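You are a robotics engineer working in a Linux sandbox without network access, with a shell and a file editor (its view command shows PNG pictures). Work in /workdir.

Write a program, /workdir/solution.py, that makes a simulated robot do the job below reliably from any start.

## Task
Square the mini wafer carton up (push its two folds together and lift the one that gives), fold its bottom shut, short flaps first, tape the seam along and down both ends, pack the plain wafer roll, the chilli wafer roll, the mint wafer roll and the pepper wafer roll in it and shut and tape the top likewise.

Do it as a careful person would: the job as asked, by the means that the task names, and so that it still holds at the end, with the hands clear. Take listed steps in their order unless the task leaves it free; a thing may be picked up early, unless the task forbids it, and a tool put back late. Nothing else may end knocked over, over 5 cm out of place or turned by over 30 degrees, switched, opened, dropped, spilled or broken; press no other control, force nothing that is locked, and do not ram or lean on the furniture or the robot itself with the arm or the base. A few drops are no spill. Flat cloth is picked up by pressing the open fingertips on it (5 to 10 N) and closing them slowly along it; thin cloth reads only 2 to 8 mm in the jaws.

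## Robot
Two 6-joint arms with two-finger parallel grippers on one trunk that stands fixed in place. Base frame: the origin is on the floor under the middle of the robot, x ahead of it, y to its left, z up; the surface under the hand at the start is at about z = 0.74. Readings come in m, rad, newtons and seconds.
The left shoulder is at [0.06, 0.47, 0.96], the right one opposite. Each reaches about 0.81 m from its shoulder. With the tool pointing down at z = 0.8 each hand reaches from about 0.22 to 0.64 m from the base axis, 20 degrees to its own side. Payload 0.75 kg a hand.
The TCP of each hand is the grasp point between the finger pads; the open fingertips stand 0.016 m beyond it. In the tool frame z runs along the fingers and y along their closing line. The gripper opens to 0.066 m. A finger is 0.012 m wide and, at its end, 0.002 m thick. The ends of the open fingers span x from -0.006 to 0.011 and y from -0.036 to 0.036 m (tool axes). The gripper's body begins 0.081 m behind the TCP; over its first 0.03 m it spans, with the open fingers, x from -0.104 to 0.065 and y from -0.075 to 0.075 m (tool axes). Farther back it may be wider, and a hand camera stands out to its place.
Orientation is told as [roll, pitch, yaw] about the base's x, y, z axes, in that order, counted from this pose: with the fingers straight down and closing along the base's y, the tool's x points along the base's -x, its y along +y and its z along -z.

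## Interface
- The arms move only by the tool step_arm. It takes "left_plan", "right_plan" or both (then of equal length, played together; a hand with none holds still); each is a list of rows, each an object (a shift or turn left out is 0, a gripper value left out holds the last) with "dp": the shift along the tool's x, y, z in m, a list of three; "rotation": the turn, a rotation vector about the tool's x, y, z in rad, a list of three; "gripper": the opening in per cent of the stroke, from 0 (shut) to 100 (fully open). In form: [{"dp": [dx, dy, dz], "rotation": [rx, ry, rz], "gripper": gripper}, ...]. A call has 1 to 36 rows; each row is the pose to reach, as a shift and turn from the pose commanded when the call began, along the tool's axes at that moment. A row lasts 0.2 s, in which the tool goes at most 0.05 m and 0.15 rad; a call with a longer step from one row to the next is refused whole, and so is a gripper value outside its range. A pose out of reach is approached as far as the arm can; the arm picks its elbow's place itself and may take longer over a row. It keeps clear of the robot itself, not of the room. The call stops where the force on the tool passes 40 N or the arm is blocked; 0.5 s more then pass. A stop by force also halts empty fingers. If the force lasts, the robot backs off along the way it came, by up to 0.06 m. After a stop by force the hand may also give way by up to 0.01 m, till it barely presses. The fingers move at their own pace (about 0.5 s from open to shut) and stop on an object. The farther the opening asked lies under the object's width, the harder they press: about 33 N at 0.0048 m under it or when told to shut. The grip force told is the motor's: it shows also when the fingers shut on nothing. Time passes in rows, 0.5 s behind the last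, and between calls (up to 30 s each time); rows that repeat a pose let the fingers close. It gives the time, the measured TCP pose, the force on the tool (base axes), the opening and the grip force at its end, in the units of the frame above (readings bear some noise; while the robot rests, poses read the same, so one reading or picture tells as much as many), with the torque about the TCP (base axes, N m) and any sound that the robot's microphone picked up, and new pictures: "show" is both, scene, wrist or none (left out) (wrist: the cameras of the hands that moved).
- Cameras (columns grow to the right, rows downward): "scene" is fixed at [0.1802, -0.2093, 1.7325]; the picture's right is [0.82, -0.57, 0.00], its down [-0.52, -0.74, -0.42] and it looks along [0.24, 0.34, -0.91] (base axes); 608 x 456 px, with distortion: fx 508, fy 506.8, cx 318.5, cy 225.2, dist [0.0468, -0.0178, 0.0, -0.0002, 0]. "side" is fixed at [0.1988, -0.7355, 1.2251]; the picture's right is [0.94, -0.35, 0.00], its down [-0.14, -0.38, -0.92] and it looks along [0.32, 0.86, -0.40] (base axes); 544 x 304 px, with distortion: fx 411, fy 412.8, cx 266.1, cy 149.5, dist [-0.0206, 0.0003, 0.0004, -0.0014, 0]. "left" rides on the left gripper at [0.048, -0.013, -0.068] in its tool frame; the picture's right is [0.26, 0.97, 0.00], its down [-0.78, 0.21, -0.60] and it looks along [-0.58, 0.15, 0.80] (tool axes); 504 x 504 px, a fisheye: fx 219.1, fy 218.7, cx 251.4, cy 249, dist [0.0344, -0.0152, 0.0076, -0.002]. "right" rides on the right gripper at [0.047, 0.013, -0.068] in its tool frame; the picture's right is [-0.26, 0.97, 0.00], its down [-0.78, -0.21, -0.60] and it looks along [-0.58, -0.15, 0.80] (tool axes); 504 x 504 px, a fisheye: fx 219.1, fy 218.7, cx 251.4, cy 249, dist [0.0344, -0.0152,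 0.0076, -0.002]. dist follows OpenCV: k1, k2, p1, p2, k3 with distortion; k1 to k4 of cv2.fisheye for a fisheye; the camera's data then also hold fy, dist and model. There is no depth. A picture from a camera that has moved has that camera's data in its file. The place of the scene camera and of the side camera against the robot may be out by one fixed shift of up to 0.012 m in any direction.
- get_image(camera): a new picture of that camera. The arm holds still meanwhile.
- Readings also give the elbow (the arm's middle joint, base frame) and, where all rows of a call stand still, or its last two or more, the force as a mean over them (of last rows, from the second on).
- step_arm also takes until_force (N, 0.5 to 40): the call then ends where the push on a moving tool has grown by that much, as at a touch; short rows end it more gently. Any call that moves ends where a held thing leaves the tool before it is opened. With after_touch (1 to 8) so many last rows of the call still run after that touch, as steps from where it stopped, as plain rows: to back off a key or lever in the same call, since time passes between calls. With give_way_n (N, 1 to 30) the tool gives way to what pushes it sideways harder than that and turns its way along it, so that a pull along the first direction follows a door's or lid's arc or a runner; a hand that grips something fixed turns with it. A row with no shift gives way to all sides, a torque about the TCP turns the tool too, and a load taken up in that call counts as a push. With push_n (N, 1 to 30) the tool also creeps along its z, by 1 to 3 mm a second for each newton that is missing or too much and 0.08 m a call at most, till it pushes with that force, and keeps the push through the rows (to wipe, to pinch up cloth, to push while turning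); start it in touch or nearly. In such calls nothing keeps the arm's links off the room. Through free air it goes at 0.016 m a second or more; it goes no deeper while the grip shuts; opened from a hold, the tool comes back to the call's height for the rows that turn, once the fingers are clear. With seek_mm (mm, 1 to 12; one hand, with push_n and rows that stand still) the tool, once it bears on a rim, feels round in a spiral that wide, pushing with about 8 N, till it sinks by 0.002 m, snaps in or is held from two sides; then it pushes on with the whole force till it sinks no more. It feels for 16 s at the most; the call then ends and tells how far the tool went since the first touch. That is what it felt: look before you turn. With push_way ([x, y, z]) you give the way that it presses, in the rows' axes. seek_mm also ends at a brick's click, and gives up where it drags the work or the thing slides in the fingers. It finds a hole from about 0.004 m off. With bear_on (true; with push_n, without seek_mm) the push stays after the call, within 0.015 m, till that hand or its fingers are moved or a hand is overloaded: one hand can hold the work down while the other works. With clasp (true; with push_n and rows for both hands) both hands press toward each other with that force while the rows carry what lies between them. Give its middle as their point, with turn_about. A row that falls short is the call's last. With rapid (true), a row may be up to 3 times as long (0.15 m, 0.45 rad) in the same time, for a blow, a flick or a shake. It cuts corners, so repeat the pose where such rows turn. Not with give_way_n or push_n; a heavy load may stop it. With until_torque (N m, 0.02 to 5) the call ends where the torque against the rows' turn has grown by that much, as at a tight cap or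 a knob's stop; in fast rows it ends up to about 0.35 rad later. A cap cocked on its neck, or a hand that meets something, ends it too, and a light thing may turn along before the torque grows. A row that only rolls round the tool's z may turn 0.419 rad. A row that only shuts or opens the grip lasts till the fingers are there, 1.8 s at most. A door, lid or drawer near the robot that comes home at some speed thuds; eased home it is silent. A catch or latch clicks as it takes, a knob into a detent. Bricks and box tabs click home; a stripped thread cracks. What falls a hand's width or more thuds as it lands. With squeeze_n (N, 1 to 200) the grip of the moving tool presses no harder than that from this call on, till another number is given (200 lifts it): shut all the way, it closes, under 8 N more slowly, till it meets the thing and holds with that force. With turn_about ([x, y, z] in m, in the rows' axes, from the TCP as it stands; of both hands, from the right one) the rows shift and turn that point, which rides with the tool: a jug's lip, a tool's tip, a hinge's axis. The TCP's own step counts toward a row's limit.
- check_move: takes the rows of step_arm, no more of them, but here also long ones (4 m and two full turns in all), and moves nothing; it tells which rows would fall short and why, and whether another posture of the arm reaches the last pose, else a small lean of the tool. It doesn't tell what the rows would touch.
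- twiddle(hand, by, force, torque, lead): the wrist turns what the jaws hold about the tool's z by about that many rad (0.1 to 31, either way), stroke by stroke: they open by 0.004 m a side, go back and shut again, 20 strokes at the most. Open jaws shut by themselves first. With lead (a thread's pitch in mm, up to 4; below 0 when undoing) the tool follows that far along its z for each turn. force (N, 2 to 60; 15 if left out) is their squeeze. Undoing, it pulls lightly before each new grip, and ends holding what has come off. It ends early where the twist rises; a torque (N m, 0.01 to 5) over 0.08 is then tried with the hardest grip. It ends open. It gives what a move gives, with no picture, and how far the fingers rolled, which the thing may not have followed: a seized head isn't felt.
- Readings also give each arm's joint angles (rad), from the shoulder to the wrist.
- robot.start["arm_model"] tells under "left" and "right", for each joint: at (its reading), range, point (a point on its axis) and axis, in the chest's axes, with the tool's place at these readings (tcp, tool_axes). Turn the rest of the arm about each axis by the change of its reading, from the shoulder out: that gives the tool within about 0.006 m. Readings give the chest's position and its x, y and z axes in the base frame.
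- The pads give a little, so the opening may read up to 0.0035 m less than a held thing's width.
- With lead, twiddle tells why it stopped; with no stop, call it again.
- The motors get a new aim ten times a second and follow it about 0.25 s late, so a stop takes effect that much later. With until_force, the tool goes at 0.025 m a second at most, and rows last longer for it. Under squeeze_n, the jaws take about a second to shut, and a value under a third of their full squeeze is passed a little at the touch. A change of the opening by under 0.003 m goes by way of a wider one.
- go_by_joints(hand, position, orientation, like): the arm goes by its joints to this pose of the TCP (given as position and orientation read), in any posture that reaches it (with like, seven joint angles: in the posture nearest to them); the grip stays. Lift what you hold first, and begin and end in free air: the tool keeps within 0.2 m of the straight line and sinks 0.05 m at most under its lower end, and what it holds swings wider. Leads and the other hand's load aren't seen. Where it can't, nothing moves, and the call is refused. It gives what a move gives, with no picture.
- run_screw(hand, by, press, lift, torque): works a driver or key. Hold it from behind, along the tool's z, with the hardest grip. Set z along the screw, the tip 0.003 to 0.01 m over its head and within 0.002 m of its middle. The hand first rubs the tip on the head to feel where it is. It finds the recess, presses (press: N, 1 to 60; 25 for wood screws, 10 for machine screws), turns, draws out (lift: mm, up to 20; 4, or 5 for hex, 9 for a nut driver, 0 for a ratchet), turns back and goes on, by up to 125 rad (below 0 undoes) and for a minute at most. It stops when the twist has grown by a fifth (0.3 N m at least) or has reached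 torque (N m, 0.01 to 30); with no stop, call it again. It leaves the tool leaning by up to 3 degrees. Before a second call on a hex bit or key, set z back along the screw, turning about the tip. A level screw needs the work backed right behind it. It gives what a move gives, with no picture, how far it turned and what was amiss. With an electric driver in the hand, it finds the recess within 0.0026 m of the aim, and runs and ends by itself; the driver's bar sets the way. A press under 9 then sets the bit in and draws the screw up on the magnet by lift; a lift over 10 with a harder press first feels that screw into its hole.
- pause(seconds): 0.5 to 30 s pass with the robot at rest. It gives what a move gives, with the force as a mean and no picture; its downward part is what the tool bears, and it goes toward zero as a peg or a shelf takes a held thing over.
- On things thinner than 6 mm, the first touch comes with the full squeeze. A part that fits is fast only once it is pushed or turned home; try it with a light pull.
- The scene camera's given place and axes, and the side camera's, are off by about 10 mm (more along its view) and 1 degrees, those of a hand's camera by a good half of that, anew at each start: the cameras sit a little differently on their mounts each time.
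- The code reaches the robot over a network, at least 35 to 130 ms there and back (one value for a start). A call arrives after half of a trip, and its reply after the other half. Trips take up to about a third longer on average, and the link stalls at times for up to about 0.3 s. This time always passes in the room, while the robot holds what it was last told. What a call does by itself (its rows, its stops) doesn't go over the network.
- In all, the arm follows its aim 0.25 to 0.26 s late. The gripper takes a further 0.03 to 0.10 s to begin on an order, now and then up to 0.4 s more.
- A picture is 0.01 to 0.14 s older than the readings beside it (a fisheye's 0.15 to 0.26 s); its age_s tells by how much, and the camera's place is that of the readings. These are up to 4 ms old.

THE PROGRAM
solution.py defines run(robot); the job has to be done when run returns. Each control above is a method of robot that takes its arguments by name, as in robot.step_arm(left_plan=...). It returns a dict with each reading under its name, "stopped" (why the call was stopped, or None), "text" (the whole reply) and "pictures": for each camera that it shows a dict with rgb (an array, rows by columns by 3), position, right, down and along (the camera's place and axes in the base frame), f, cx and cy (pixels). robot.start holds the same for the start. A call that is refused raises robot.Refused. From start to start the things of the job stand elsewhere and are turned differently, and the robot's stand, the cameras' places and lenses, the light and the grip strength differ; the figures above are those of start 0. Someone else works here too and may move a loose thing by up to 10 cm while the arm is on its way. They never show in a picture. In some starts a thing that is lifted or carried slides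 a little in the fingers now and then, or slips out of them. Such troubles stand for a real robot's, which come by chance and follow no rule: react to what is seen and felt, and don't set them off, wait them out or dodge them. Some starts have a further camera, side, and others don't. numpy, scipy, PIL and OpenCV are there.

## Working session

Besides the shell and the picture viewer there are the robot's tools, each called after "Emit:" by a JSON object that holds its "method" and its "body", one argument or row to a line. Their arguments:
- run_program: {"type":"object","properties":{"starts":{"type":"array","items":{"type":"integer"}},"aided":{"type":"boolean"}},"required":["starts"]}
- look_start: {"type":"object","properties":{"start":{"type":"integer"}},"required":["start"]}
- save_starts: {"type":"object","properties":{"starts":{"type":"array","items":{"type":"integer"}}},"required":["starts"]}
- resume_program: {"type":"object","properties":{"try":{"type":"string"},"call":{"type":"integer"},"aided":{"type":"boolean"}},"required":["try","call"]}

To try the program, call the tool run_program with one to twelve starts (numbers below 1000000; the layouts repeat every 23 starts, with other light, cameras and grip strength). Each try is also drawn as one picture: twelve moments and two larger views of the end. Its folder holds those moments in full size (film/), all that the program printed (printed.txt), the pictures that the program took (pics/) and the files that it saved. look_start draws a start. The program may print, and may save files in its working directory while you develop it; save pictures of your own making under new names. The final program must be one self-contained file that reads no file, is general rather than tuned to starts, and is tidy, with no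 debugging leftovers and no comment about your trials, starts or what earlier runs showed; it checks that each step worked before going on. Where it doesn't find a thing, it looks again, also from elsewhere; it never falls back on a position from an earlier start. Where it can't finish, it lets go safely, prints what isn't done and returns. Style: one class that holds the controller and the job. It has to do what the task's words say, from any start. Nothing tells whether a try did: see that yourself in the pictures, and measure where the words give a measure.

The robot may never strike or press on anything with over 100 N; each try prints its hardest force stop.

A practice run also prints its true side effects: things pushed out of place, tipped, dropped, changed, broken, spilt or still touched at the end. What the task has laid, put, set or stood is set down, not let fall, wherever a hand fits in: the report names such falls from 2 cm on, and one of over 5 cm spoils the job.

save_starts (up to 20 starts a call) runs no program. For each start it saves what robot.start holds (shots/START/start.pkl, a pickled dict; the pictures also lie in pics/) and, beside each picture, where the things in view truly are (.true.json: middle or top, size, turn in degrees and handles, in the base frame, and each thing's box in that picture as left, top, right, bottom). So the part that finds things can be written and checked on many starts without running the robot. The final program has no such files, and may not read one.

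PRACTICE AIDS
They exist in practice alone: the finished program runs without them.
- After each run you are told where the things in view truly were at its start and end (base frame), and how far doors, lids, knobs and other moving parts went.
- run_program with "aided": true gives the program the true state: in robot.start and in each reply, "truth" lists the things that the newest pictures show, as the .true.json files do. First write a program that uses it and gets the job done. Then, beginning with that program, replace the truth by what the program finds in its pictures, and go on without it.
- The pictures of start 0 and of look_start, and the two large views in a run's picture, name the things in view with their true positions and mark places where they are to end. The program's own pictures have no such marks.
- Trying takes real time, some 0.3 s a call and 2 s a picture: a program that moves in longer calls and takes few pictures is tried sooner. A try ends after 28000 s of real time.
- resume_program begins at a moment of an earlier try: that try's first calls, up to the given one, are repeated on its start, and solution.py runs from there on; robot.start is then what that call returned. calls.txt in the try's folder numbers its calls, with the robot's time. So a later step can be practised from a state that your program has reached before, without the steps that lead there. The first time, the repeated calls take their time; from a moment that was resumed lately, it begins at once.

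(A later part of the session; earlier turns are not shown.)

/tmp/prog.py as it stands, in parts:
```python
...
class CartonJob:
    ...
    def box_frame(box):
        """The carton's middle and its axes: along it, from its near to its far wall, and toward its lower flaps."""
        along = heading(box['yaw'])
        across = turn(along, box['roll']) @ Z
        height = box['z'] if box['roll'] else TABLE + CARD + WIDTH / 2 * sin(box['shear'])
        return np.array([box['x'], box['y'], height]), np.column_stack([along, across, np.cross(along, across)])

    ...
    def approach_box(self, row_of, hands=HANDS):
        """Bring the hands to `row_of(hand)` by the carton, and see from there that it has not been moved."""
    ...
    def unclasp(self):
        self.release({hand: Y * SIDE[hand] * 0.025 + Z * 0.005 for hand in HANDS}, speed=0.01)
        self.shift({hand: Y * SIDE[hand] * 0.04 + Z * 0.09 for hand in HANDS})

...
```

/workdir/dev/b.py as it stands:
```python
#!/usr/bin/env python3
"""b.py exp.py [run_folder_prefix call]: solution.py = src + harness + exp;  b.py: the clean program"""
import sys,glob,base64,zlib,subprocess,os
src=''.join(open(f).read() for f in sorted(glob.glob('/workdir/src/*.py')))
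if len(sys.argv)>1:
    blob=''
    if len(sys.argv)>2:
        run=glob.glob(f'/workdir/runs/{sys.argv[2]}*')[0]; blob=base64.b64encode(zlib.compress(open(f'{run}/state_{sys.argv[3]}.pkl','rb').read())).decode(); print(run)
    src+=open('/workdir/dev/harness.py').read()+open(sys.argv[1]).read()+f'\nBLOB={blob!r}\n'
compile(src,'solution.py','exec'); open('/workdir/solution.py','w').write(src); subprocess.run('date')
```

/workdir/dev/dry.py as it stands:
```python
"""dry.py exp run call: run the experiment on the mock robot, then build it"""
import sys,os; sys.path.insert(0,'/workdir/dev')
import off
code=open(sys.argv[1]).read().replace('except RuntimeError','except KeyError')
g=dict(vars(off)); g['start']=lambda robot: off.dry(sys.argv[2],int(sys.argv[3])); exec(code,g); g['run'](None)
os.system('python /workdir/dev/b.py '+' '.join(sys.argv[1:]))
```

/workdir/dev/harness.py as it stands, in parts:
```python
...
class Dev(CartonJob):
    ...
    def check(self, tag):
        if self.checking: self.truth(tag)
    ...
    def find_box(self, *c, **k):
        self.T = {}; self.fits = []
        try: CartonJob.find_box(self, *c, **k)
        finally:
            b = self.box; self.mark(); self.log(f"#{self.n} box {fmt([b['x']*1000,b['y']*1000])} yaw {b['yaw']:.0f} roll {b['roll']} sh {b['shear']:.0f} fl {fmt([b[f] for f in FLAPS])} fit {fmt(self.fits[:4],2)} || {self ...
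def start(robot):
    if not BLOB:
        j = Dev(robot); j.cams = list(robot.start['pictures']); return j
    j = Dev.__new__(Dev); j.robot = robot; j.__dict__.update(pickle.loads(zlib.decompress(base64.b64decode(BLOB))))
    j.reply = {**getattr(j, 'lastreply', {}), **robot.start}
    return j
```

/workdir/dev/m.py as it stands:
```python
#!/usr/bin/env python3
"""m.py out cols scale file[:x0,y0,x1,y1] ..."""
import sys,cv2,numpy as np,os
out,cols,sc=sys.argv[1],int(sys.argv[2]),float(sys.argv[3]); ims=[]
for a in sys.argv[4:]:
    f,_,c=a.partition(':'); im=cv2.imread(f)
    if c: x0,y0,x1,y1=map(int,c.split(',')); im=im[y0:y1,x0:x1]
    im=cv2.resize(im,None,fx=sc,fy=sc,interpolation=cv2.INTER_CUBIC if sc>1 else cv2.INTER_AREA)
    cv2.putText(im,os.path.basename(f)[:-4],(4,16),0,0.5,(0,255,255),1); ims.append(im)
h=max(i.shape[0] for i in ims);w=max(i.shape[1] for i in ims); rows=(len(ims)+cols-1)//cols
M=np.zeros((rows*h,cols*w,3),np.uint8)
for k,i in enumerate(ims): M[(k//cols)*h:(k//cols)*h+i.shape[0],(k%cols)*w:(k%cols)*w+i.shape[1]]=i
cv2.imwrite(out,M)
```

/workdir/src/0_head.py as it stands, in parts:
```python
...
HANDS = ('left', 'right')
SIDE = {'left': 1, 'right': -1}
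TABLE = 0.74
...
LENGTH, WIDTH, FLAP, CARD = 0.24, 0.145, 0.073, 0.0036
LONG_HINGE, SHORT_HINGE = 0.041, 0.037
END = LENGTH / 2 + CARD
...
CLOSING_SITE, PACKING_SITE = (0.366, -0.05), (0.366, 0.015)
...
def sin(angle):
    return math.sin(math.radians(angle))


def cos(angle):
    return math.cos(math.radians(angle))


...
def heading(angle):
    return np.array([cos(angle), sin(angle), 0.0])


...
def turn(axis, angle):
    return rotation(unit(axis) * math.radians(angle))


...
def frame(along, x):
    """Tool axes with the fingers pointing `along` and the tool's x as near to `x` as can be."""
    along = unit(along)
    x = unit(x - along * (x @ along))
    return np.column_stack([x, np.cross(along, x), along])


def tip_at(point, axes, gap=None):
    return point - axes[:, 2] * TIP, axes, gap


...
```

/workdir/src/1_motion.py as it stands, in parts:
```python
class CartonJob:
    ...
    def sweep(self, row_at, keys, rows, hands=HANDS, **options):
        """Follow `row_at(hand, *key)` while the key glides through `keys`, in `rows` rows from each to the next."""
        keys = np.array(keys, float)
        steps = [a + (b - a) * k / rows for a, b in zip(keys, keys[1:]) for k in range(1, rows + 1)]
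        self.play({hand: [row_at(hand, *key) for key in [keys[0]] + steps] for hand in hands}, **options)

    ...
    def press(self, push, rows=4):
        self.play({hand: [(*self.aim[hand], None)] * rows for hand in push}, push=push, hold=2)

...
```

```bash
cd /workdir && cat dev/harness.py; ls runs/076_start0 | head -50; cat runs/076_start0/notes.txt; cat runs/076_start0/moves.txt | tail -60
```

```text
# ---- development harness (not part of the final program)
import pickle, base64, sys, zlib, time, traceback
np.set_printoptions(precision=4, suppress=True, linewidth=170)
fmt = lambda v, k=0: ','.join(f'{a:.{k}f}' for a in np.ravel(v))
class Dev(CartonJob):
    n = 0; verbose = False; T = {}
    def state(self): return {k: v for k, v in self.__dict__.items() if k not in ('robot', 'reply', 'verbose', 'checking')}
    def mark(self, name=''):
        self.lastreply = {k: v for k, v in self.reply.items() if k not in ('pictures', 'truth')}
        pickle.dump(self.state(), open(f'state_{self.n}.pkl', 'wb'))
        if name: self.log(f'== {name} #{self.n} t={self.reply["time"]:.0f}')
    def call(self, control, **a):
        CartonJob.call(self, control, **a); self.n += 1
        self.moved = [h for h in HANDS if h + '_plan' in a]
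    def play(self, tracks, **o):
        s0 = len(self.sounds); f = sys._getframe(1)
        while f.f_code.co_name in ('move', 'shift', 'sweep', 'grip', 'play', 'press', 'release', 'roll_tape'): f = f.f_back
        who = f.f_code.co_name
        try: CartonJob.play(self, tracks, **o)
        finally:
            L = self.reply; t = f'#{self.n} {who}'
            for h in tracks:
                p, R = self.pose(h); t += f" |{h[0]} {fmt((p+R[:,2]*TIP)*1000)} e={fmt((p-self.aim[h][0])*1000)} F={fmt(L.get(h+'_mean force', L[h+'_wrist_force']))} g={self.gap(h)*1000:.0f}/{L[h+'_finger_force']:.0f}"
            t += ' ' + self.sounds[s0:][:120] + (' STOP ' + L['stopped'][:70] if L['stopped'] else '')
            open('moves.txt', 'a').write(t + '\n'); self.mark()
            if L['stopped'] or (self.verbose and who != 'travel'): print(t)
    def seen(self, r):
        L = r.get('truth', []); L = L['things'] if isinstance(L, dict) else L
        return {t['name'].replace('mini wafer carton', 'C'): t for t in L}
    def snap(self, hand):
        robot = self.robot; me = self
        class Tap:
            def get_image(s, camera):
                r = robot.get_image(camera=camera); me.T = {**me.T, **me.seen(r)}; me.fresh = me.seen(r); return r
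        self.robot = Tap()
        try: shot = CartonJob.snap(self, hand)
        finally: self.robot = robot
        self.n += 1; shot['n'] = self.n; shot['T'] = self.fresh
        pickle.dump({**shot, 'rgb': cv2.imencode('.png', shot['rgb'])[1]}, open(f'shot_{self.n}.pkl', 'wb')); self.mark()
        return shot
    def describe(self, T):
        a = lambda n: f"{T[n]['now']:.0f}" if n in T else '?'
        o = 'wall ' + next((a(k) for k in ('C left wall', 'C right wall', 'C back wall') if k in T), '?')
        for e in ('bottom', 'top'): o += f" {e[:3]} " + '/'.join(a(f'C {w} {e} flap') for w in ('front', 'back', 'left', 'right'))
        for p, q in (('C', 'C back wall'), ('C left wall', 'C right wall')):
            if p in T and q in T: o += f" c={fmt((np.array(T[p]['centre'])+T[q]['centre'])*500)}"; break
        if 'C' in T: o += f" yaw {T['C']['yaw']:.0f} tilt {T['C']['tilt']}"
        return o
    def truth(self, tag='', cams=('scene', 'side')):
        T = {}
        for c in cams:
            if c in self.cams: T.update(self.seen(self.robot.get_image(camera=c))); self.n += 1
        self.mark(); print(f'#{self.n} {tag}', self.describe(T), self.roller(T)); return T
    def roller(self, T):
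        if not getattr(self, 'held', None) or 'red tape gun' not in T: return ''
        t = T['red tape gun']; p, R = self.pose('right'); o, G = self.gun_frame(self.held); u = heading(self.box['yaw']); B = np.array([u, np.cross(Z, u), Z])
        H = np.array(t['handles'][0]); d = np.array(t['centre']) - H; c = R @ G[:, 2]; d0 = unit(d); n = unit(np.cross(c, d0)); a = d0 * cos(10.3) - n * sin(10.3); b = d0 * sin(10.3) + n * cos(10.3)
        return f"roller {fmt(B @ (H + 0.23 * a - 0.03 * b - self.top()) * 1000)} est {fmt(B @ (p + R @ (o + G @ ROLLER) - self.top()) * 1000)} g={self.gap('right')*1000:.1f}/{self.reply['right_finger_force']:.0f}" 
    checking = True
    def check(self, tag):
        if self.checking: self.truth(tag)
    def log(self, t):
        open('notes.txt', 'a').write(t + '\n')
        if self.checking: print(t)
    def note(self, *a): self.log(f'#{self.n} ' + ' '.join(f'{v:.3f}' if isinstance(v, (float, np.floating)) else str(v) for v in a))
    def fit(self, *a, **k):
        r = CartonJob.fit(self, *a, **k); self.fits = getattr(self, 'fits', [])[-30:] + [r[1]]; return r
    def find_box(self, *c, **k):
        self.T = {}; self.fits = []
        try: CartonJob.find_box(self, *c, **k)
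        finally:
            b = self.box; self.mark(); self.log(f"#{self.n} box {fmt([b['x']*1000,b['y']*1000])} yaw {b['yaw']:.0f} roll {b['roll']} sh {b['shear']:.0f} fl {fmt([b[f] for f in FLAPS])} fit {fmt(self.fits[:4],2)} || {self.describe(self.T)}")
def start(robot):
    if not BLOB:
        j = Dev(robot); j.cams = list(robot.start['pictures']); return j
    j = Dev.__new__(Dev); j.robot = robot; j.__dict__.update(pickle.loads(zlib.decompress(base64.b64decode(BLOB))))
    j.reply = {**getattr(j, 'lastreply', {}), **robot.start}
    return j
calls.txt
film
film.png
moves.txt
notes.txt
pics
printed.txt
shot_10.pkl
shot_12.pkl
shot_14.pkl
shot_16.pkl
shot_18.pkl
shot_21.pkl
shot_24.pkl
shot_26.pkl
shot_28.pkl
shot_30.pkl
shot_32.pkl
shot_34.pkl
shot_37.pkl
shot_38.pkl
shot_40.pkl
shot_41.pkl
shot_47.pkl
shot_48.pkl
shot_5.pkl
shot_50.pkl
shot_51.pkl
shot_64.pkl
shot_65.pkl
shot_67.pkl
shot_68.pkl
shot_8.pkl
shot_80.pkl
shot_81.pkl
shot_83.pkl
shot_84.pkl
shot_97.pkl
shot_98.pkl
solution.py
state_1.pkl
state_10.pkl
state_11.pkl
state_12.pkl
state_13.pkl
state_14.pkl
state_15.pkl
state_16.pkl
state_17.pkl
state_18.pkl
#38 box 444,-6 yaw 76 roll 0 sh 2 fl 0,0,0,0 fit 1.00 || wall 2 bot 0/?/0/-0 top 0/0/0/-0 c=450,-6,746
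== finding the things #38 t=100
#41 approach 0.002 0.990
#48 box 354,-40 yaw 86 roll 0 sh 2 fl 0,0,0,0 fit 0.98 || wall 2 bot 0/?/0/0 top 0/0/0/-0 c=360,-41,746
== making room #48 t=115
#51 approach 0.001 0.953
#65 box 355,-41 yaw 85 roll 0 sh 2 fl 0,0,0,0 fit 0.92 || wall 2 bot 0/0/0/0 top ?/0/0/-0 c=360,-41,746
#68 approach 0.002 0.972
#81 box 355,-40 yaw 86 roll 0 sh 2 fl 0,0,0,0 fit 0.99 || wall 2 bot 0/?/0/0 top 0/0/0/-0 c=360,-41,746
#84 approach 0.001 0.914
#98 box 354,-40 yaw 85 roll 0 sh 2 fl 0,0,0,0 fit 0.98 || wall 2 bot 0/0/0/0 top ?/0/0/-0 c=360,-41,746
#1 travel |l 300,420,1038 e=-0,-0,4 F=2,-1,1 g=66/0 |r 299,-421,1037 e=-2,-1,3 F=3,1,1 g=66/0 
#4 travel |l 486,332,880 e=1,1,-0 F=-4,-1,1 g=66/0 
#7 travel |l 277,139,1026 e=-1,0,-1 F=1,-4,-0 g=66/0 
#9 travel |l 211,-58,922 e=-2,-0,-1 F=0,8,-1 g=66/0 
#11 travel |l 287,134,943 e=0,2,-2 F=-1,-3,-1 g=66/0 
#13 travel |l 363,-53,897 e=0,-0,-2 F=-5,5,-0 g=66/0 
#15 travel |l 376,299,964 e=-1,1,-0 F=3,-0,-1 g=66/0 
#17 travel |l 341,63,1024 e=1,0,0 F=-3,3,-1 g=66/0 
#19 travel |l 300,420,1035 e=0,-0,1 F=4,-1,0 g=66/0 
#20 travel |r 486,-332,879 e=1,-1,-1 F=-4,1,1 g=66/0 
#23 travel |r 277,-139,1026 e=-1,-0,-1 F=1,4,0 g=66/0 
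#25 travel |r 212,58,922 e=-1,1,-2 F=-0,-8,-1 g=66/0 
#27 travel |r 286,-134,945 e=-1,-1,-1 F=0,4,-1 g=66/0 
#29 travel |r 363,52,896 e=1,-0,-2 F=-5,-6,-1 g=66/0 
#31 travel |r 376,-298,964 e=-0,-0,-0 F=4,1,-1 g=66/0 
#33 travel |r 340,-64,1023 e=0,-0,-1 F=-3,-4,-1 g=66/0 
#35 travel |r 300,-421,1033 e=-0,-1,-1 F=4,0,1 g=66/0 
#36 travel |l 457,150,955 e=1,-0,-2 F=-2,2,0 g=66/0 |r 459,-161,957 e=-0,-1,-0 F=-3,-2,-0 g=66/0 
#39 travel |l 476,122,847 e=-0,1,-2 F=-3,3,-1 g=0/24 |r 413,-131,849 e=0,1,0 F=-3,-3,-0 g=0/26 
#42 slide_flat |l 475,120,751 e=-1,0,2 F=-1,2,5 g=0/25 |r 411,-132,751 e=-2,-0,2 F=-2,-3,11 g=0/26 
#43 slide_flat |l 475,121,749 e=-2,0,-0 F=-1,2,14 g=0/24 |r 411,-132,752 e=-1,0,3 F=-2,-4,19 g=0/26 
#44 slide_flat |l 363,91,749 e=2,5,0 F=5,-2,4 g=0/24 |r 341,-173,752 e=2,0,3 F=5,3,5 g=0/26 
#45 slide_flat |l 362,84,830 e=1,-1,1 F=1,-0,-2 g=0/24 |r 339,-173,830 e=0,0,1 F=0,-0,-3 g=0/26 
#46 travel |l 361,112,955 e=-1,1,-2 F=2,-3,1 g=65/0 |r 365,-200,958 e=0,-1,-0 F=4,3,0 g=66/0 
#49 travel |l 369,166,841 e=-1,1,-0 F=1,-1,1 g=2/0 |r 338,-252,845 e=-0,-0,1 F=0,0,1 g=19/0 
#52 square_up |l 369,167,755 e=-1,2,-1 F=-0,1,2 g=2/0 |r 339,-254,760 e=1,-2,0 F=0,0,2 g=19/0 
#53 square_up |l 370,167,741 e=-0,2,5 F=-12,13,18 g=3/1 |r 338,-254,744 e=0,-2,5 F=-15,-14,26 g=20/2 
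#54 square_up |l 372,164,741 e=0,0,0 F=-3,2,9 g=2/0 |r 337,-254,745 e=0,0,0 F=-0,1,-1 g=21/0  STOP stopped in row 3 (right hand): the force on the tool passed its limit 
#55 retreat |l 375,172,786 e=2,0,6 F=2,-2,-2 g=2/0 
#56 retreat |l 373,175,982 e=0,3,8 F=0,0,-2 g=2/0 
#57 retreat |r 341,-260,787 e=3,1,4 F=3,1,-2 g=20/0 
#58 retreat |r 337,-263,978 e=-0,-2,4 F=1,1,-3 g=20/0 
#59 travel |l 298,421,1036 e=-2,2,2 F=2,-0,1 g=2/0 
#61 travel |r 300,-421,1039 e=-1,-2,5 F=1,0,-2 g=66/0 
#63 travel |l 368,115,958 e=1,-0,2 F=-1,1,1 g=66/0 |r 369,-195,956 e=-1,-1,-2 F=0,-0,2 g=66/0 
#66 travel |l 370,166,841 e=-2,2,-0 F=-1,-1,0 g=2/0 |r 337,-253,845 e=-1,0,1 F=1,-1,1 g=18/0 
#69 square_up |l 372,166,756 e=-0,2,-1 F=0,-0,2 g=2/0 |r 337,-254,759 e=-1,-1,-0 F=0,-0,2 g=18/0 
#70 square_up |l 372,165,741 e=0,0,0 F=-8,8,12 g=2/0 |r 336,-254,744 e=0,0,0 F=-16,-14,26 g=18/2  STOP stopped in row 6 (right hand): the force on the tool passed its limit 
#71 retreat |l 376,171,786 e=3,-2,7 F=3,-2,-3 g=2/0 
#72 retreat |l 375,174,982 e=2,1,9 F=0,-1,-2 g=2/0 
#73 retreat |r 339,-261,787 e=3,1,4 F=2,1,-3 g=18/0 
#74 retreat |r 336,-264,978 e=1,-2,4 F=0,0,-3 g=18/0 
#75 travel |l 297,421,1037 e=-3,1,3 F=4,-1,1 g=2/0 
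#77 travel |r 299,-420,1039 e=-1,0,5 F=-1,1,-3 g=66/0 
#79 travel |l 367,114,957 e=-1,0,0 F=-3,2,-1 g=66/0 |r 370,-198,957 e=-1,-2,-0 F=1,0,2 g=66/0 
#82 travel |l 370,166,839 e=-0,1,-2 F=-0,0,1 g=3/0 |r 338,-253,844 e=0,-1,0 F=0,-0,1 g=19/0 
#85 square_up |l 370,167,754 e=-0,2,-2 F=0,-0,1 g=3/0 |r 337,-253,759 e=-1,-1,-1 F=0,1,2 g=19/0 
#86 square_up |l 370,167,741 e=-0,2,4 F=-11,11,16 g=3/1 |r 337,-254,744 e=-1,-2,4 F=-16,-16,29 g=19/3 
#87 square_up |l 370,166,741 e=0,0,0 F=-3,0,6 g=2/0 |r 338,-254,744 e=0,0,0 F=-6,-7,15 g=19/1  STOP stopped in row 2 (right hand): the force on the tool passed its limit 
#88 retreat |l 373,173,785 e=2,-2,6 F=2,-3,-3 g=2/0 
#89 retreat |l 372,176,982 e=1,1,8 F=1,-0,-2 g=2/0 
#90 retreat |r 341,-261,788 e=4,1,5 F=2,1,-3 g=18/0 
#91 retreat |r 338,-264,978 e=1,-2,5 F=1,0,-2 g=18/0 
#92 travel |l 298,420,1037 e=-2,1,3 F=3,-1,1 g=2/0 
#94 travel |r 300,-420,1038 e=-0,-0,4 F=1,1,-2 g=66/0 
#96 travel |l 366,116,957 e=-1,1,-0 F=-2,2,0 g=66/0 |r 368,-194,956 e=-2,1,-2 F=0,-0,2 g=66/0 
```

```bash
cd /workdir && for r in 076_start5 076_start9 066_start1 067_start1 065_start15 065_start3; do echo == $r; grep -E "square_up|clasp|stand_up" runs/$r/moves.txt | cut -c1-210 | head -32; done
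```

```text
== 076_start5
#52 square_up |l 383,123,757 e=-0,-0,0 F=1,-0,1 g=3/0 |r 348,-296,760 e=2,-2,1 F=-1,0,1 g=19/0 
#53 square_up |l 384,122,739 e=0,-1,2 F=-5,5,8 g=3/0 |r 348,-295,742 e=1,-1,3 F=-8,-6,14 g=19/0 
#54 square_up |l 385,112,739 e=0,0,0 F=2,-1,4 g=2/0 |r 348,-292,743 e=0,0,0 F=-1,2,6 g=22/0  STOP stopped in row 5 (right hand): the force on the tool passed its limit 
#69 square_up |l 379,124,754 e=-3,2,-2 F=0,0,2 g=2/0 |r 346,-296,759 e=-0,-1,-0 F=1,1,1 g=19/0 
#70 square_up |l 383,121,739 e=1,-1,3 F=-4,4,7 g=2/0 |r 346,-297,743 e=-0,-2,3 F=-10,-8,18 g=19/1 
#71 square_up |l 383,114,739 e=0,0,0 F=-0,-1,3 g=2/0 |r 347,-296,742 e=0,0,0 F=-1,-2,4 g=19/1  STOP stopped in row 4 (right hand): the force on the tool passed its limit 
#86 square_up |l 385,124,756 e=1,2,-0 F=2,-0,2 g=3/0 |r 346,-296,760 e=-1,-1,1 F=0,0,2 g=18/0 
#87 square_up |l 385,121,739 e=1,-1,2 F=-4,4,6 g=3/0 |r 346,-297,742 e=-1,-1,3 F=-12,-9,20 g=18/0 
#88 square_up |l 385,112,738 e=0,0,0 F=2,-2,4 g=2/0 |r 349,-290,743 e=0,0,0 F=1,1,1 g=18/0  STOP stopped in row 5 (right hand): the force on the tool passed its limit 
== 076_start9
#52 square_up |l 386,136,755 e=1,2,-2 F=0,0,1 g=4/0 |r 346,-283,760 e=-0,0,0 F=-0,0,3 g=19/0 
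#53 square_up |l 387,136,741 e=2,1,5 F=-7,9,14 g=4/0 |r 347,-282,746 e=0,0,6 F=-17,-12,29 g=19/0 
#54 square_up |l 387,124,741 e=3,2,1 F=-2,5,4 g=4/0 |r 352,-269,750 e=5,2,5 F=0,-1,-0 g=19/0 
#55 square_up |l 380,111,743 e=-4,-11,3 F=-1,12,1 g=2/0 |r 352,-263,751 e=4,8,7 F=-2,-11,-2 g=20/5 
#56 square_up |r 352,-262,778 e=4,6,3 F=-1,-12,-3 g=20/5 
#57 square_up |l 389,123,742 e=0,0,0 F=1,0,0 g=4/0 |r 381,-232,866 e=0,0,0 F=2,1,1 g=38/0  STOP stopped in row 16 (right hand): the force on the tool passed its limit
#72 square_up |l 389,132,755 e=1,0,-1 F=1,-0,2 g=2/0 |r 380,-282,773 e=4,4,14 F=-6,2,25 g=17/0 
#73 square_up |l 389,134,742 e=0,0,0 F=2,-2,2 g=2/0 |r 382,-276,770 e=0,0,0 F=1,3,6 g=18/0  STOP stopped in row 4 (right hand): the force on the tool passed its limit 
#88 square_up |l 389,134,755 e=1,1,-2 F=1,-1,1 g=2/0 |r 377,-285,765 e=1,1,5 F=-2,1,12 g=18/0 
#89 square_up |l 389,131,742 e=1,-1,5 F=-8,8,15 g=2/0 |r 377,-285,746 e=2,1,6 F=-9,-4,17 g=18/0 
#90 square_up |l 390,122,742 e=2,2,1 F=-3,6,4 g=2/0 |r 378,-274,748 e=2,0,4 F=-1,-2,-2 g=19/0 
#91 square_up |l 392,120,742 e=4,0,1 F=-2,22,2 g=0/0 |r 380,-272,749 e=4,2,5 F=-2,-20,-1 g=16/0 
#92 square_up |r 381,-270,779 e=5,1,4 F=-2,-20,0 g=16/0 
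#93 square_up |l 390,116,741 e=2,-4,1 F=-1,14,2 g=2/0 |r 379,-175,880 e=0,-1,2 F=-6,-16,8 g=18/0 
#94 square_up |r 379,-175,881 e=0,-1,3 F=-3,-14,25 g=19/0 
#95 square_up |l 389,171,850 e=-1,1,-0 F=2,-2,-1 g=2/0 
#96 square_up |r 381,-115,883 e=0,-1,-1 F=2,-2,19 g=20/5 
#97 square_up |r 386,-66,852 e=4,-13,-11 F=-5,-17,12 g=18/0 
#98 square_up |r 379,-149,886 e=-0,0,2 F=4,3,2 g=19/0 
#99 square_up |r 378,-211,943 e=0,-1,-1 F=4,2,-0 g=19/0 
#106 clasp |l 385,98,816 e=-0,-2,0 F=-2,1,2 g=0/26 |r 383,-149,817 e=1,1,1 F=-3,-2,2 g=0/26 
#107 clasp |l 382,90,819 e=-3,-9,3 F=-2,4,1 g=0/26 |r 380,-142,819 e=-1,8,3 F=-2,-3,1 g=0/25 
#108 stand_up |l 368,79,904 e=-6,-8,4 F=2,-1,-2 g=0/26 |r 373,-155,903 e=-2,7,3 F=2,1,-0 g=0/26 
#109 stand_up |l 360,67,904 e=-5,-7,4 F=2,-0,-2 g=0/26 |r 362,-168,902 e=-4,7,2 F=2,1,-3 g=0/26 
#110 stand_up |l 361,65,857 e=-5,-9,5 F=-2,1,2 g=0/26 |r 364,-167,855 e=-2,7,3 F=-2,-1,2 g=0/26 
#111 unclasp |l 366,100,857 e=0,0,-0 F=2,-1,-2 g=0/26 |r 366,-200,856 e=0,-1,-1 F=3,0,-3 g=0/26 
#112 unclasp |l 365,140,946 e=-1,1,-1 F=3,-1,-2 g=0/26 |r 366,-240,946 e=-0,-0,-1 F=0,1,-3 g=0/26 
#119 clasp |l 388,140,799 e=4,3,0 F=-3,8,5 g=0/24 |r 375,-115,798 e=2,-3,-1 F=-3,-6,2 g=0/26 
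#120 clasp |l 391,136,802 e=6,-1,3 F=-1,15,8 g=0/24 |r 375,-110,799 e=2,1,0 F=-3,-12,1 g=0/25 
#121 stand_up |l 365,98,903 e=-7,-8,3 F=3,-1,-3 g=0/24 |r 368,-136,903 e=-4,7,3 F=0,1,1 g=0/26 
#122 stand_up |l 360,67,902 e=-5,-8,2 F=-1,1,1 g=0/24 |r 361,-168,903 e=-5,7,3 F=4,2,-3 g=0/26 
#123 stand_up |l 362,62,861 e=-4,-13,9 F=0,-1,2 g=0/24 |r 364,-167,856 e=-2,8,4 F=-2,-1,2 g=0/26 
== 066_start1
== 067_start1
#52 square_up |l 370,163,757 e=0,1,0 F=2,-1,1 g=4/0 |r 368,-258,761 e=1,-2,1 F=1,0,1 g=19/0 
#53 square_up |l 370,161,741 e=-0,-1,5 F=-10,10,18 g=4/1 |r 369,-257,743 e=2,-1,4 F=-9,-9,17 g=19/1 
#54 square_up |l 372,152,742 e=3,2,2 F=-2,8,6 g=3/0 |r 370,-246,744 e=2,-1,2 F=-2,-6,3 g=18/0 
#55 square_up |l 373,151,742 e=3,1,2 F=-5,25,6 g=1/0 |r 373,-244,745 e=5,-0,3 F=-3,-24,2 g=16/0 
#56 square_up |r 373,-241,776 e=5,-0,3 F=-1,-21,0 g=16/0 
#57 square_up |l 371,146,742 e=2,-4,2 F=-1,12,0 g=4/0 |r 367,-145,880 e=-1,-1,2 F=-6,-15,7 g=17/0 
#58 square_up |r 367,-146,879 e=-1,-2,1 F=-2,-14,25 g=19/0 
#59 square_up |l 370,201,851 e=0,1,1 F=3,-2,-1 g=4/0 
#60 square_up |r 368,-87,881 e=-1,-3,-3 F=2,-2,19 g=20/4 
#61 square_up |r 376,-35,850 e=7,-19,-9 F=-5,-23,18 g=17/0 
#64 square_up |r 368,-120,884 e=-0,-0,0 F=2,4,-1 g=19/0 
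#65 square_up |r 367,-181,941 e=-1,-1,-2 F=3,3,-0 g=19/0 
#72 stand_up |l 370,135,816 e=1,0,0 F=-2,3,2 g=0/26 |r 370,-114,816 e=1,1,0 F=-2,-4,3 g=0/26 
#73 stand_up |l 370,135,816 e=2,0,-0 F=-3,16,2 g=0/26 |r 371,-113,816 e=2,1,0 F=-2,-16,2 g=0/26 
#74 stand_up |l 368,104,901 e=0,-1,1 F=-3,13,2 g=0/26 |r 367,-144,900 e=-0,1,-0 F=3,-9,-2 g=0/26 
#77 stand_up |l 369,75,901 e=3,1,1 F=-1,15,-0 g=0/26 |r 366,-176,900 e=-0,-1,-0 F=1,-12,-3 g=0/26 
#80 stand_up |l 371,76,854 e=5,1,2 F=-3,21,4 g=0/26 |r 372,-177,853 e=6,-3,1 F=-3,-20,4 g=0/26 
#81 stand_up |l 366,104,852 e=-0,-1,-0 F=2,-1,-2 g=0/26 |r 366,-204,852 e=0,0,-1 F=2,1,-3 g=0/26 
#82 stand_up |l 365,155,911 e=-1,1,-1 F=3,-2,-2 g=0/26 |r 364,-256,909 e=-2,-1,-3 F=2,-0,-3 g=0/26 
== 065_start15
#52 square_up |l 367,160,757 e=-0,1,0 F=1,-1,1 g=2/0 |r 346,-260,761 e=2,-1,1 F=1,-0,2 g=18/0 
#53 square_up |l 367,159,742 e=-0,-0,5 F=-9,10,16 g=3/0 |r 346,-259,745 e=2,-1,6 F=-13,-11,24 g=19/1 
#54 square_up |l 369,151,742 e=2,4,2 F=-5,9,7 g=2/0 |r 348,-247,748 e=3,-0,4 F=-2,-4,-2 g=18/0 
#55 square_up |l 369,148,742 e=2,1,1 F=-2,24,4 g=0/0 |r 349,-245,749 e=4,1,5 F=-3,-21,-1 g=14/0 
#56 square_up |r 350,-243,776 e=5,1,2 F=-1,-20,-0 g=15/0 
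#57 square_up |l 368,143,742 e=2,-4,1 F=-3,15,5 g=2/0 |r 352,-149,881 e=2,-2,3 F=-7,-18,7 g=16/0 
#60 square_up |r 351,-150,879 e=1,-3,1 F=-1,-15,28 g=18/0 
#61 square_up |l 368,198,849 e=-2,1,-1 F=3,-2,-2 g=2/0 
#64 square_up |r 354,-89,882 e=0,-2,-2 F=2,-2,19 g=20/5 
#67 square_up |r 370,-30,851 e=0,0,0 F=1,-2,6 g=17/0  STOP stopped in row 10 (right hand): the force on the tool passed its limit
== 065_start3
#52 square_up |l 319,114,755 e=-1,2,-2 F=0,1,2 g=3/0 |r 367,-304,758 e=-1,0,-1 F=0,2,1 g=19/0 
#53 square_up |l 322,111,742 e=2,-1,6 F=-7,10,15 g=3/1 |r 366,-304,745 e=-2,-0,5 F=-15,-10,26 g=19/0 
#54 square_up |l 322,101,743 e=2,2,1 F=-4,10,7 g=3/0 |r 371,-294,747 e=5,-2,4 F=-0,-4,-1 g=19/0 
#55 square_up |l 324,100,742 e=3,-0,1 F=-7,26,5 g=0/0 |r 372,-292,747 e=5,-0,4 F=2,-22,-1 g=16/0 
#56 square_up |r 370,-289,777 e=4,-0,4 F=2,-21,1 g=16/0 
#57 square_up |l 325,96,742 e=4,-4,1 F=-2,15,2 g=3/0 |r 356,-195,880 e=2,-3,2 F=-4,-18,9 g=17/0 
#60 square_up |r 356,-196,879 e=2,-3,1 F=2,-16,31 g=18/0 
#61 square_up |l 315,150,850 e=-1,1,-2 F=2,-3,-2 g=3/0 
#64 square_up |r 348,-134,882 e=0,-1,-3 F=3,0,19 g=20/4 
#67 square_up |r 354,-81,850 e=0,0,0 F=1,-2,4 g=19/0  STOP stopped in row 10 (right hand): the force on the tool passed its limitgrep: runs/066_start1/moves.txt: No such file or directory
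```

```bash
cd /workdir && cat runs/077_start9/printed.txt | cut -c1-220; cat dev/x.py; cat runs/076_start9/notes.txt; cat runs/076_start5/notes.txt
```

```text
{'x': np.float64(0.3833889936825923), 'y': np.float64(-0.025010765963168306), 'z': 0.74, 'yaw': np.float64(89.15557441124801), 'roll': 0, 'shear': np.float64(83.74392787039854), 'lower': 0, 'near': 0, 'far': 0, 'left': 0
#107 start wall 83 bot ?/0/0/-0 top ?/0/0/-0 c=388,-28,816 yaw -92 tilt 0 
#108 run |l 386,123,815 e=1,-1,-1 F=-2,2,1 g=0/26 |r 383,-174,817 e=1,-1,1 F=-3,-1,1 g=0/26 
#110 near wall 83 bot 0/0/0/-0 top ?/0/0/-0 c=388,-28,816 yaw -92 tilt 0 
#111 run |l 387,99,815 e=2,-0,-0 F=-2,1,2 g=0/26 |r 382,-150,816 e=1,-1,0 F=-3,-3,1 g=0/26 
#113 at wall 83 bot 0/0/0/-0 top ?/0/0/-0 c=388,-28,816 yaw -92 tilt 0 
#114 run |l 386,97,815 e=1,-3,-1 F=-2,5,2 g=0/26 |r 384,-149,816 e=2,0,0 F=-2,-4,1 g=0/26 
#116 3 wall 81 bot 0/0/0/-0 top ?/0/0/-0 c=388,-30,816 yaw -92 tilt 0 
#117 run |l 387,95,816 e=1,-5,0 F=-1,3,0 g=0/26 |r 383,-146,816 e=2,3,1 F=-2,-5,1 g=0/25 
#119 6 wall 69 bot 0/0/0/-0 top ?/0/0/-0 c=388,-32,823 yaw -91 tilt 4 
#120 run |l 382,92,816 e=-3,-8,1 F=-2,4,1 g=0/26 |r 381,-143,817 e=-0,7,2 F=-3,-4,1 g=0/26 
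#122 10 wall 57 bot 0/0/0/-0 top ?/0/0/-0 c=386,-30,819 yaw -91 tilt 5 
def run(robot):
    j=start(robot); j.verbose=j.checking=True
    height=j.box_frame(j.box)[0][2]; print(j.box)
    def key(up, out): return j.box['x'], j.box['y'], height + up, j.box['yaw'], -90, 38, out
    j.check('start')
    j.sweep(j.clasp_row, [key(0.07, 0.07), key(0, 0.025)], 5); j.check('near')
    j.sweep(j.clasp_row, [key(0, 0.025), key(0, 0.001)], 5); j.check('at')
    for f in (3,6,10):
        j.press({hand: -heading(j.box['yaw']) * SIDE[hand] * f for hand in HANDS}); j.check(f)
#38 box 363,-37 yaw 90 roll 0 sh 2 fl 0,0,0,0 fit 0.86 || wall 2 bot ?/0/0/-0 top 0/0/0/-0 c=365,-40,746 yaw -90 tilt 0
== finding the things #38 t=97
#41 approach 0.005 0.974
#48 box 366,-71 yaw 85 roll 0 sh 2 fl 0,0,0,0 fit 1.00 || wall 2 bot 0/0/0/0 top ?/0/0/-0 c=369,-75,746
== making room #48 t=112
#51 approach 0.001 0.936
#68 box 382,-73 yaw 88 roll 0 sh 2 fl 0,0,0,0 fit 0.99 || wall 2 bot 0/0/0/-0 top ?/0/0/-0 c=385,-77,746
#71 approach 0.002 0.966
#84 box 382,-74 yaw 88 roll 0 sh 2 fl 0,0,0,0 fit 0.96 || wall 2 bot ?/0/0/-0 top -0/0/0/-0 c=385,-77,746
#87 approach 0.001 0.925
#102 box 383,-25 yaw 89 roll 0 sh 84 fl 0,0,0,0 fit 0.86,0.86,0.19 || wall 83 bot ?/0/0/-0 top 0/0/0/-0 c=388,-28,816 yaw -92 tilt 0
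== squaring the carton up #102 t=193
#105 approach 0.002 0.748
#115 box 378,13 yaw 87 roll 0 sh 50 fl 0,0,0,0 fit 0.31,0.90 || wall 49 bot 0/0/0/-0 top ?/0/0/-0 c=382,9,798 yaw -93 tilt 0
#118 approach 0.002 0.881
#128 box 371,46 yaw 88 roll 0 sh 49 fl 0,0,0,0 fit 0.26,0.93 || wall 49 bot 0/0/0/-0 top ?/0/0/-0 c=376,42,798 yaw -93 tilt 0
#131 approach 0.002 0.754
#141 box 367,66 yaw 87 roll 0 sh 46 fl 0,0,0,0 fit 0.25,0.88 || wall 46 bot 0/0/0/-0 top 0/0/0/-0 c=372,62,796 yaw -93 tilt 0
#38 box 294,-18 yaw 102 roll 0 sh 2 fl 0,0,0,0 fit 1.00 || wall 2 bot 0/0/0/? top 0/0/0/? c=294,-15,746 yaw -79 tilt 0
== finding the things #38 t=98
#41 approach 0.002 0.975
#48 box 365,-82 yaw 85 roll 0 sh 2 fl 0,0,0,0 fit 0.99 || wall 2 bot 0/0/0/0 top 0/0/0/? c=365,-79,746 yaw -95 tilt 0
== making room #48 t=112
#51 approach 0.001 0.825
#65 box 365,-83 yaw 85 roll 0 sh 2 fl 0,0,0,0 fit 0.98 || wall 2 bot 0/0/0/0 top 0/0/0/-0 c=365,-80,746 yaw -95 tilt 0
#68 approach 0.002 0.868
#82 box 366,-83 yaw 85 roll 0 sh 2 fl 0,0,0,0 fit 1.00 || wall 2 bot 0/0/0/0 top 0/0/0/-0 c=365,-80,746 yaw -95 tilt 0
#85 approach 0.001 0.840
#99 box 366,-84 yaw 85 roll 0 sh 2 fl 0,0,0,0 fit 1.00 || wall 2 bot 0/0/0/0 top 0/0/0/? c=365,-80,746 yaw -95 tilt 0
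```

```bash
cd /workdir && cat > dev/x.py <<'EOF'
def run(robot):
    j=start(robot); j.verbose=j.checking=True
    def row(hand, x, y, z, yaw, roll, out=0.004):
        along = heading(yaw); inward = -along * SIDE[hand]
        axes = turn(along, roll) @ frame(inward * cos(45) - Z * sin(45), Z)
        return tip_at(np.array([x, y, z]) - inward * (END + out), axes, 0.045)
    height=j.box_frame(j.box)[0][2]
    def key(up, out): return j.box['x'], j.box['y'], height + up, j.box['yaw'], -45, out
    try:
        j.approach_box(lambda h: row(h,*key(0.07,0.06)))
        j.sweep(row, [key(0.07, 0.06), key(0, 0.025), key(0,0.004)], 5); j.check('at')
        for f in (3,6,10):
            j.press({hand: -heading(j.box['yaw']) * SIDE[hand] * f for hand in HANDS}); j.check(f)
        x,y,yaw=j.box['x'],j.box['y'],j.box['yaw']; site=CLOSING_SITE; high, standing = TABLE + 0.16, TABLE + LONG_HINGE + FLAP
        turning = (x + site[0]) / 2, (y + site[1]) / 2, high, 90, -45
        j.sweep(row, [(x, y, height, yaw, -45), (x, y, TABLE + 0.12, yaw, -45), turning], 5, push={'left': -Y * 10, 'right': Y * 10}); j.check('up')
        j.sweep(row, [turning, (*site, high, 90, 45)], 15); j.check('turned')
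        j.sweep(row, [(*site, high, 90, 45), (*site, standing - 0.002, 90, 45)], 8, hold=2); j.check('down')
        j.unclasp()
        j.find_box({'x': site[0], 'y': site[1], 'z': standing, 'yaw': 90, 'roll': 90}, {})
    except RuntimeError as e: print('FAILED',e)
EOF
python dev/dry.py dev/x.py 076_start9 102
```

```text
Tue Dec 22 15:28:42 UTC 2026
/workdir/runs/076_start9
```

Emit:
{"method": "resume_program", "body": {
  "try": "076_start9",
  "call": 102,
  "aided": true
}}

```text
start 9: the program ran to its end; ended at 224 s after 29 calls; force stops 2, the hardest at 41 N; side effects: none; picture: runs/078_start9/film.png
truly, at the start (base frame, m): mini wafer carton middle [0.365, 0.032, 0.742], turned -90.0 degrees; plain wafer roll middle [0.25, 0.27, 0.765], turned -88.0 degrees; mini wafer carton inside top [0.33, 0.032, 0.816], turned -90.0 degrees; chilli wafer roll middle [0.336, 0.262, 0.765], turned -93.0 degrees; mint wafer roll middle [0.422, 0.27, 0.765], turned -89.0 degrees; pepper wafer roll middle [0.508, 0.262, 0.765], turned -92.0 degrees; mini wafer carton front bottom flap middle [0.287, 0.032, 0.742], turned to 0.0 degrees (shut 90.0, open 0.0); mini wafer carton left bottom flap middle [0.291, 0.08, 0.748], turned to 0.0 degrees (shut 90.0, open 0.0); mini wafer carton left wall middle [0.365, 0.08, 0.748], turned to 2.0 degrees (shut 90.0, open 0.0); mini wafer carton back bottom flap middle [0.287, -0.112, 0.751], turned to 0.0 degrees (shut 90.0, open 0.0); mini wafer carton back wall middle [0.365, -0.112, 0.751], turned to 178.0 degrees (shut 90.0, open 0.0); mini wafer carton front top flap middle [0.443, 0.032, 0.742], turned to 0.0 degrees (shut 90.0, open 0.0); mini wafer carton left top flap middle [0.439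, 0.08, 0.748], turned to 0.0 degrees (shut 90.0, open 0.0); mini wafer carton right bottom flap middle [0.291, -0.16, 0.744], turned to -0.0 degrees (shut 90.0, open 0.0); mini wafer carton right wall middle [0.365, -0.16, 0.744], turned to 2.0 degrees (shut 90.0, open 0.0); mini wafer carton back top flap middle [0.443, -0.112, 0.751], turned to 0.0 degrees (shut 90.0, open 0.0)
truly, at the end (base frame, m): plain wafer roll middle [0.25, 0.27, 0.765], turned -88.0 degrees; chilli wafer roll middle [0.336, 0.262, 0.765], turned -93.0 degrees; mint wafer roll middle [0.422, 0.27, 0.765], turned -89.0 degrees; pepper wafer roll middle [0.508, 0.262, 0.765], turned -92.0 degrees; mini wafer carton back wall middle [0.382, -0.06, 0.879], turned to 113.2 degrees (shut 90.0, open 0.0); mini wafer carton back bottom flap middle [0.305, -0.067, 0.879], turned to 0.3 degrees (shut 90.0, open 0.0); mini wafer carton back top flap middle [0.459, -0.054, 0.878], turned to 0.5 degrees (shut 90.0, open 0.0); mini wafer carton right wall middle [0.39, -0.153, 0.81], turned to 66.8 degrees (shut 90.0, open 0.0); mini wafer carton left wall middle [0.369, 0.089, 0.811], turned to 66.8 degrees (shut 90.0, open 0.0); mini wafer carton right bottom flap middle [0.316, -0.159, 0.81], turned to 1.2 degrees (shut 90.0, open 0.0); mini wafer carton left top flap middle [0.442, 0.096, 0.811], turned to 0.1 degrees (shut 90.0, open 0.0); mini wafer carton right top flap middle [0.463, -0.147, 0.809], turned to -0.2 degrees (shut 90.0, open 0.0); mini wafer carton left bottom flap middle [0.295, 0.083, 0.811], turned to 0.0 degrees (shut 90.0, open 0.0); red tape gun middle [0.4, -0.402, 0.769], turned -3.0 degrees; mini wafer carton front top flap middle [0.454, 0.003, 0.742], turned to 1.1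 degrees (shut 90.0, open 0.0); mini wafer carton front bottom flap middle [0.3, -0.01, 0.742], turned to 0.5 degrees (shut 90.0, open 0.0)
truly, parts that move: mini wafer carton front bottom flap turns from 90 (shut) to 0 (open) degrees: 0 at the start, 0 to 0.5 on the way, 0.5 at the end; mini wafer carton left bottom flap turns from 90 (shut) to 0 (open) degrees: 0 at the start, 0 to 0 on the way, 0 at the end; mini wafer carton left wall turns from 90 (shut) to 0 (open) degrees: 2 at the start, 2 to 135 on the way, 66.8 at the end; mini wafer carton back bottom flap turns from 90 (shut) to 0 (open) degrees: 0 at the start, 0 to 0.3 on the way, 0.3 at the end; mini wafer carton back wall turns from 90 (shut) to 0 (open) degrees: 178 at the start, 45 to 178 on the way, 113.2 at the end; mini wafer carton front top flap turns from 90 (shut) to 0 (open) degrees: 0 at the start, -0.1 to 3 on the way, 1.1 at the end; mini wafer carton left top flap turns from 90 (shut) to 0 (open) degrees: 0 at the start, 0 to 0.1 on the way, 0.1 at the end; mini wafer carton right bottom flap turns from 90 (shut) to 0 (open) degrees: -0 at the start, -0 to 1.6 on the way, 1.2 at the end
#105 approach 0.002 0.651
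#106 run |l 387,103,816 e=2,1,0 F=-3,4,3 g=45/0 |r 384,-154,816 e=3,-2,-0 F=-2,-5,2 g=45/0 
#108 at wall 85 bot 0/0/0/-0 top 0/0/0/-0 c=398,-29,816 yaw -87 tilt 0 
#109 run |l 388,103,815 e=3,0,-1 F=-3,10,5 g=45/0 |r 384,-155,813 e=2,-3,-2 F=-1,-8,1 g=45/0 
#111 3 wall 85 bot 0/0/0/-0 top 0/0/0/-0 c=398,-29,816 yaw -87 tilt 0 
#112 run |l 384,97,816 e=-1,-6,0 F=-2,5,2 g=45/0 |r 382,-150,816 e=1,3,0 F=-2,-5,2 g=45/0 
#114 6 wall 70 bot 0/0/0/-0 top 0/0/0/-0 c=401,-32,842 yaw -84 tilt 12 
#115 run |l 381,91,819 e=-4,-11,3 F=-1,2,0 g=45/0 |r 380,-143,819 e=-2,9,3 F=-1,-3,1 g=45/0 
#117 10 wall 60 bot 0/0/0/-0 top 0/0/0/-0 c=400,-33,852 yaw -82 tilt 18 
#118 run |l 371,80,906 e=-4,-10,5 F=0,0,-3 g=45/0 |r 371,-157,904 e=-3,8,3 F=3,1,-3 g=45/0 
#120 up wall 60 bot 0/0/0/-0 top 0/?/0/-0 c=395,-35,879 yaw -78 tilt 26 
#121 run |l 363,67,905 e=-3,-10,5 F=-3,3,2 g=45/0 |r 366,-168,903 e=-0,9,3 F=-4,-3,-0 g=45/0 
#123 turned wall 49 bot 0/0/0/2 top 3/?/0/-0 c=372,-30,860 yaw -79 tilt 22 
#124 run |l 362,69,854 e=-4,-9,2 F=-3,2,2 g=45/0 |r 365,-169,855 e=-1,9,3 F=1,-1,1 g=45/0 
#126 down wall 43 bot 0/0/0/1 top 1/?/0/-0 c=380,-40,836 yaw -85 tilt 15 
#127 unclasp |l 367,103,857 e=1,1,-0 F=4,-2,-2 g=45/0 |r 366,-202,857 e=0,0,0 F=3,2,-3 g=45/0 
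#128 unclasp |l 366,144,947 e=-0,1,-0 F=4,-2,-2 g=45/0 |r 368,-242,948 e=2,1,1 F=-0,1,-3 g=45/0 
#131 box 375,-29 yaw 96 roll 0 sh 67 fl 0,0,0,0 fit 0.22,0.94 || wall 67 bot 0/0/0/1 top 1/0/0/-0 c=380,-32,810 yaw -85 tilt 0
```

```bash
cd /workdir && ls runs/078_start9/pics | tail -30; cat runs/078_start9/calls.txt | tail -32 | cut -c1-200
```

```text
132_side.json
132_side.png
134_scene.json
134_scene.png
135_side.json
135_side.png
137_scene.json
137_scene.png
138_side.json
138_side.png
140_scene.json
140_scene.png
141_side.json
141_side.png
143_scene.json
143_scene.png
144_side.json
144_side.png
146_scene.json
146_scene.png
147_side.json
147_side.png
149_scene.json
149_scene.png
150_side.json
150_side.png
154_left.json
154_left.png
155_right.json
155_right.png
100 193.2 s step_arm
101 193.2 s get_image
102 193.3 s get_image
103 196.8 s step_arm
104 196.8 s get_image
105 196.9 s get_image
106 200.2 s step_arm
107 200.3 s get_image
108 200.3 s get_image
109 202.1 s step_arm
110 202.2 s get_image
111 202.2 s get_image
112 204.0 s step_arm
113 204.0 s get_image
114 204.1 s get_image
115 205.8 s step_arm
116 205.9 s get_image
117 205.9 s get_image
118 208.9 s step_arm
119 208.9 s get_image
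120 209.0 s get_image
121 212.9 s step_arm
122 213.0 s get_image
123 213.1 s get_image
124 215.8 s step_arm
125 215.9 s get_image
126 215.9 s get_image
127 217.3 s step_arm
128 218.8 s step_arm
129 223.7 s step_arm
130 223.8 s get_image
131 223.8 s get_image
```

```bash
cd /workdir/runs/078_start9/pics && python ../../../dev/m.py /tmp/a.png 3 1.6 132_side.png:130,60,420,290 135_side.png:130,60,420,290 138_side.png:130,60,420,290 141_side.png:130,60,420,290 134_scene.png:150,110,440,340 137_scene.png:150,110,440,340
```

```text
(no output)
```

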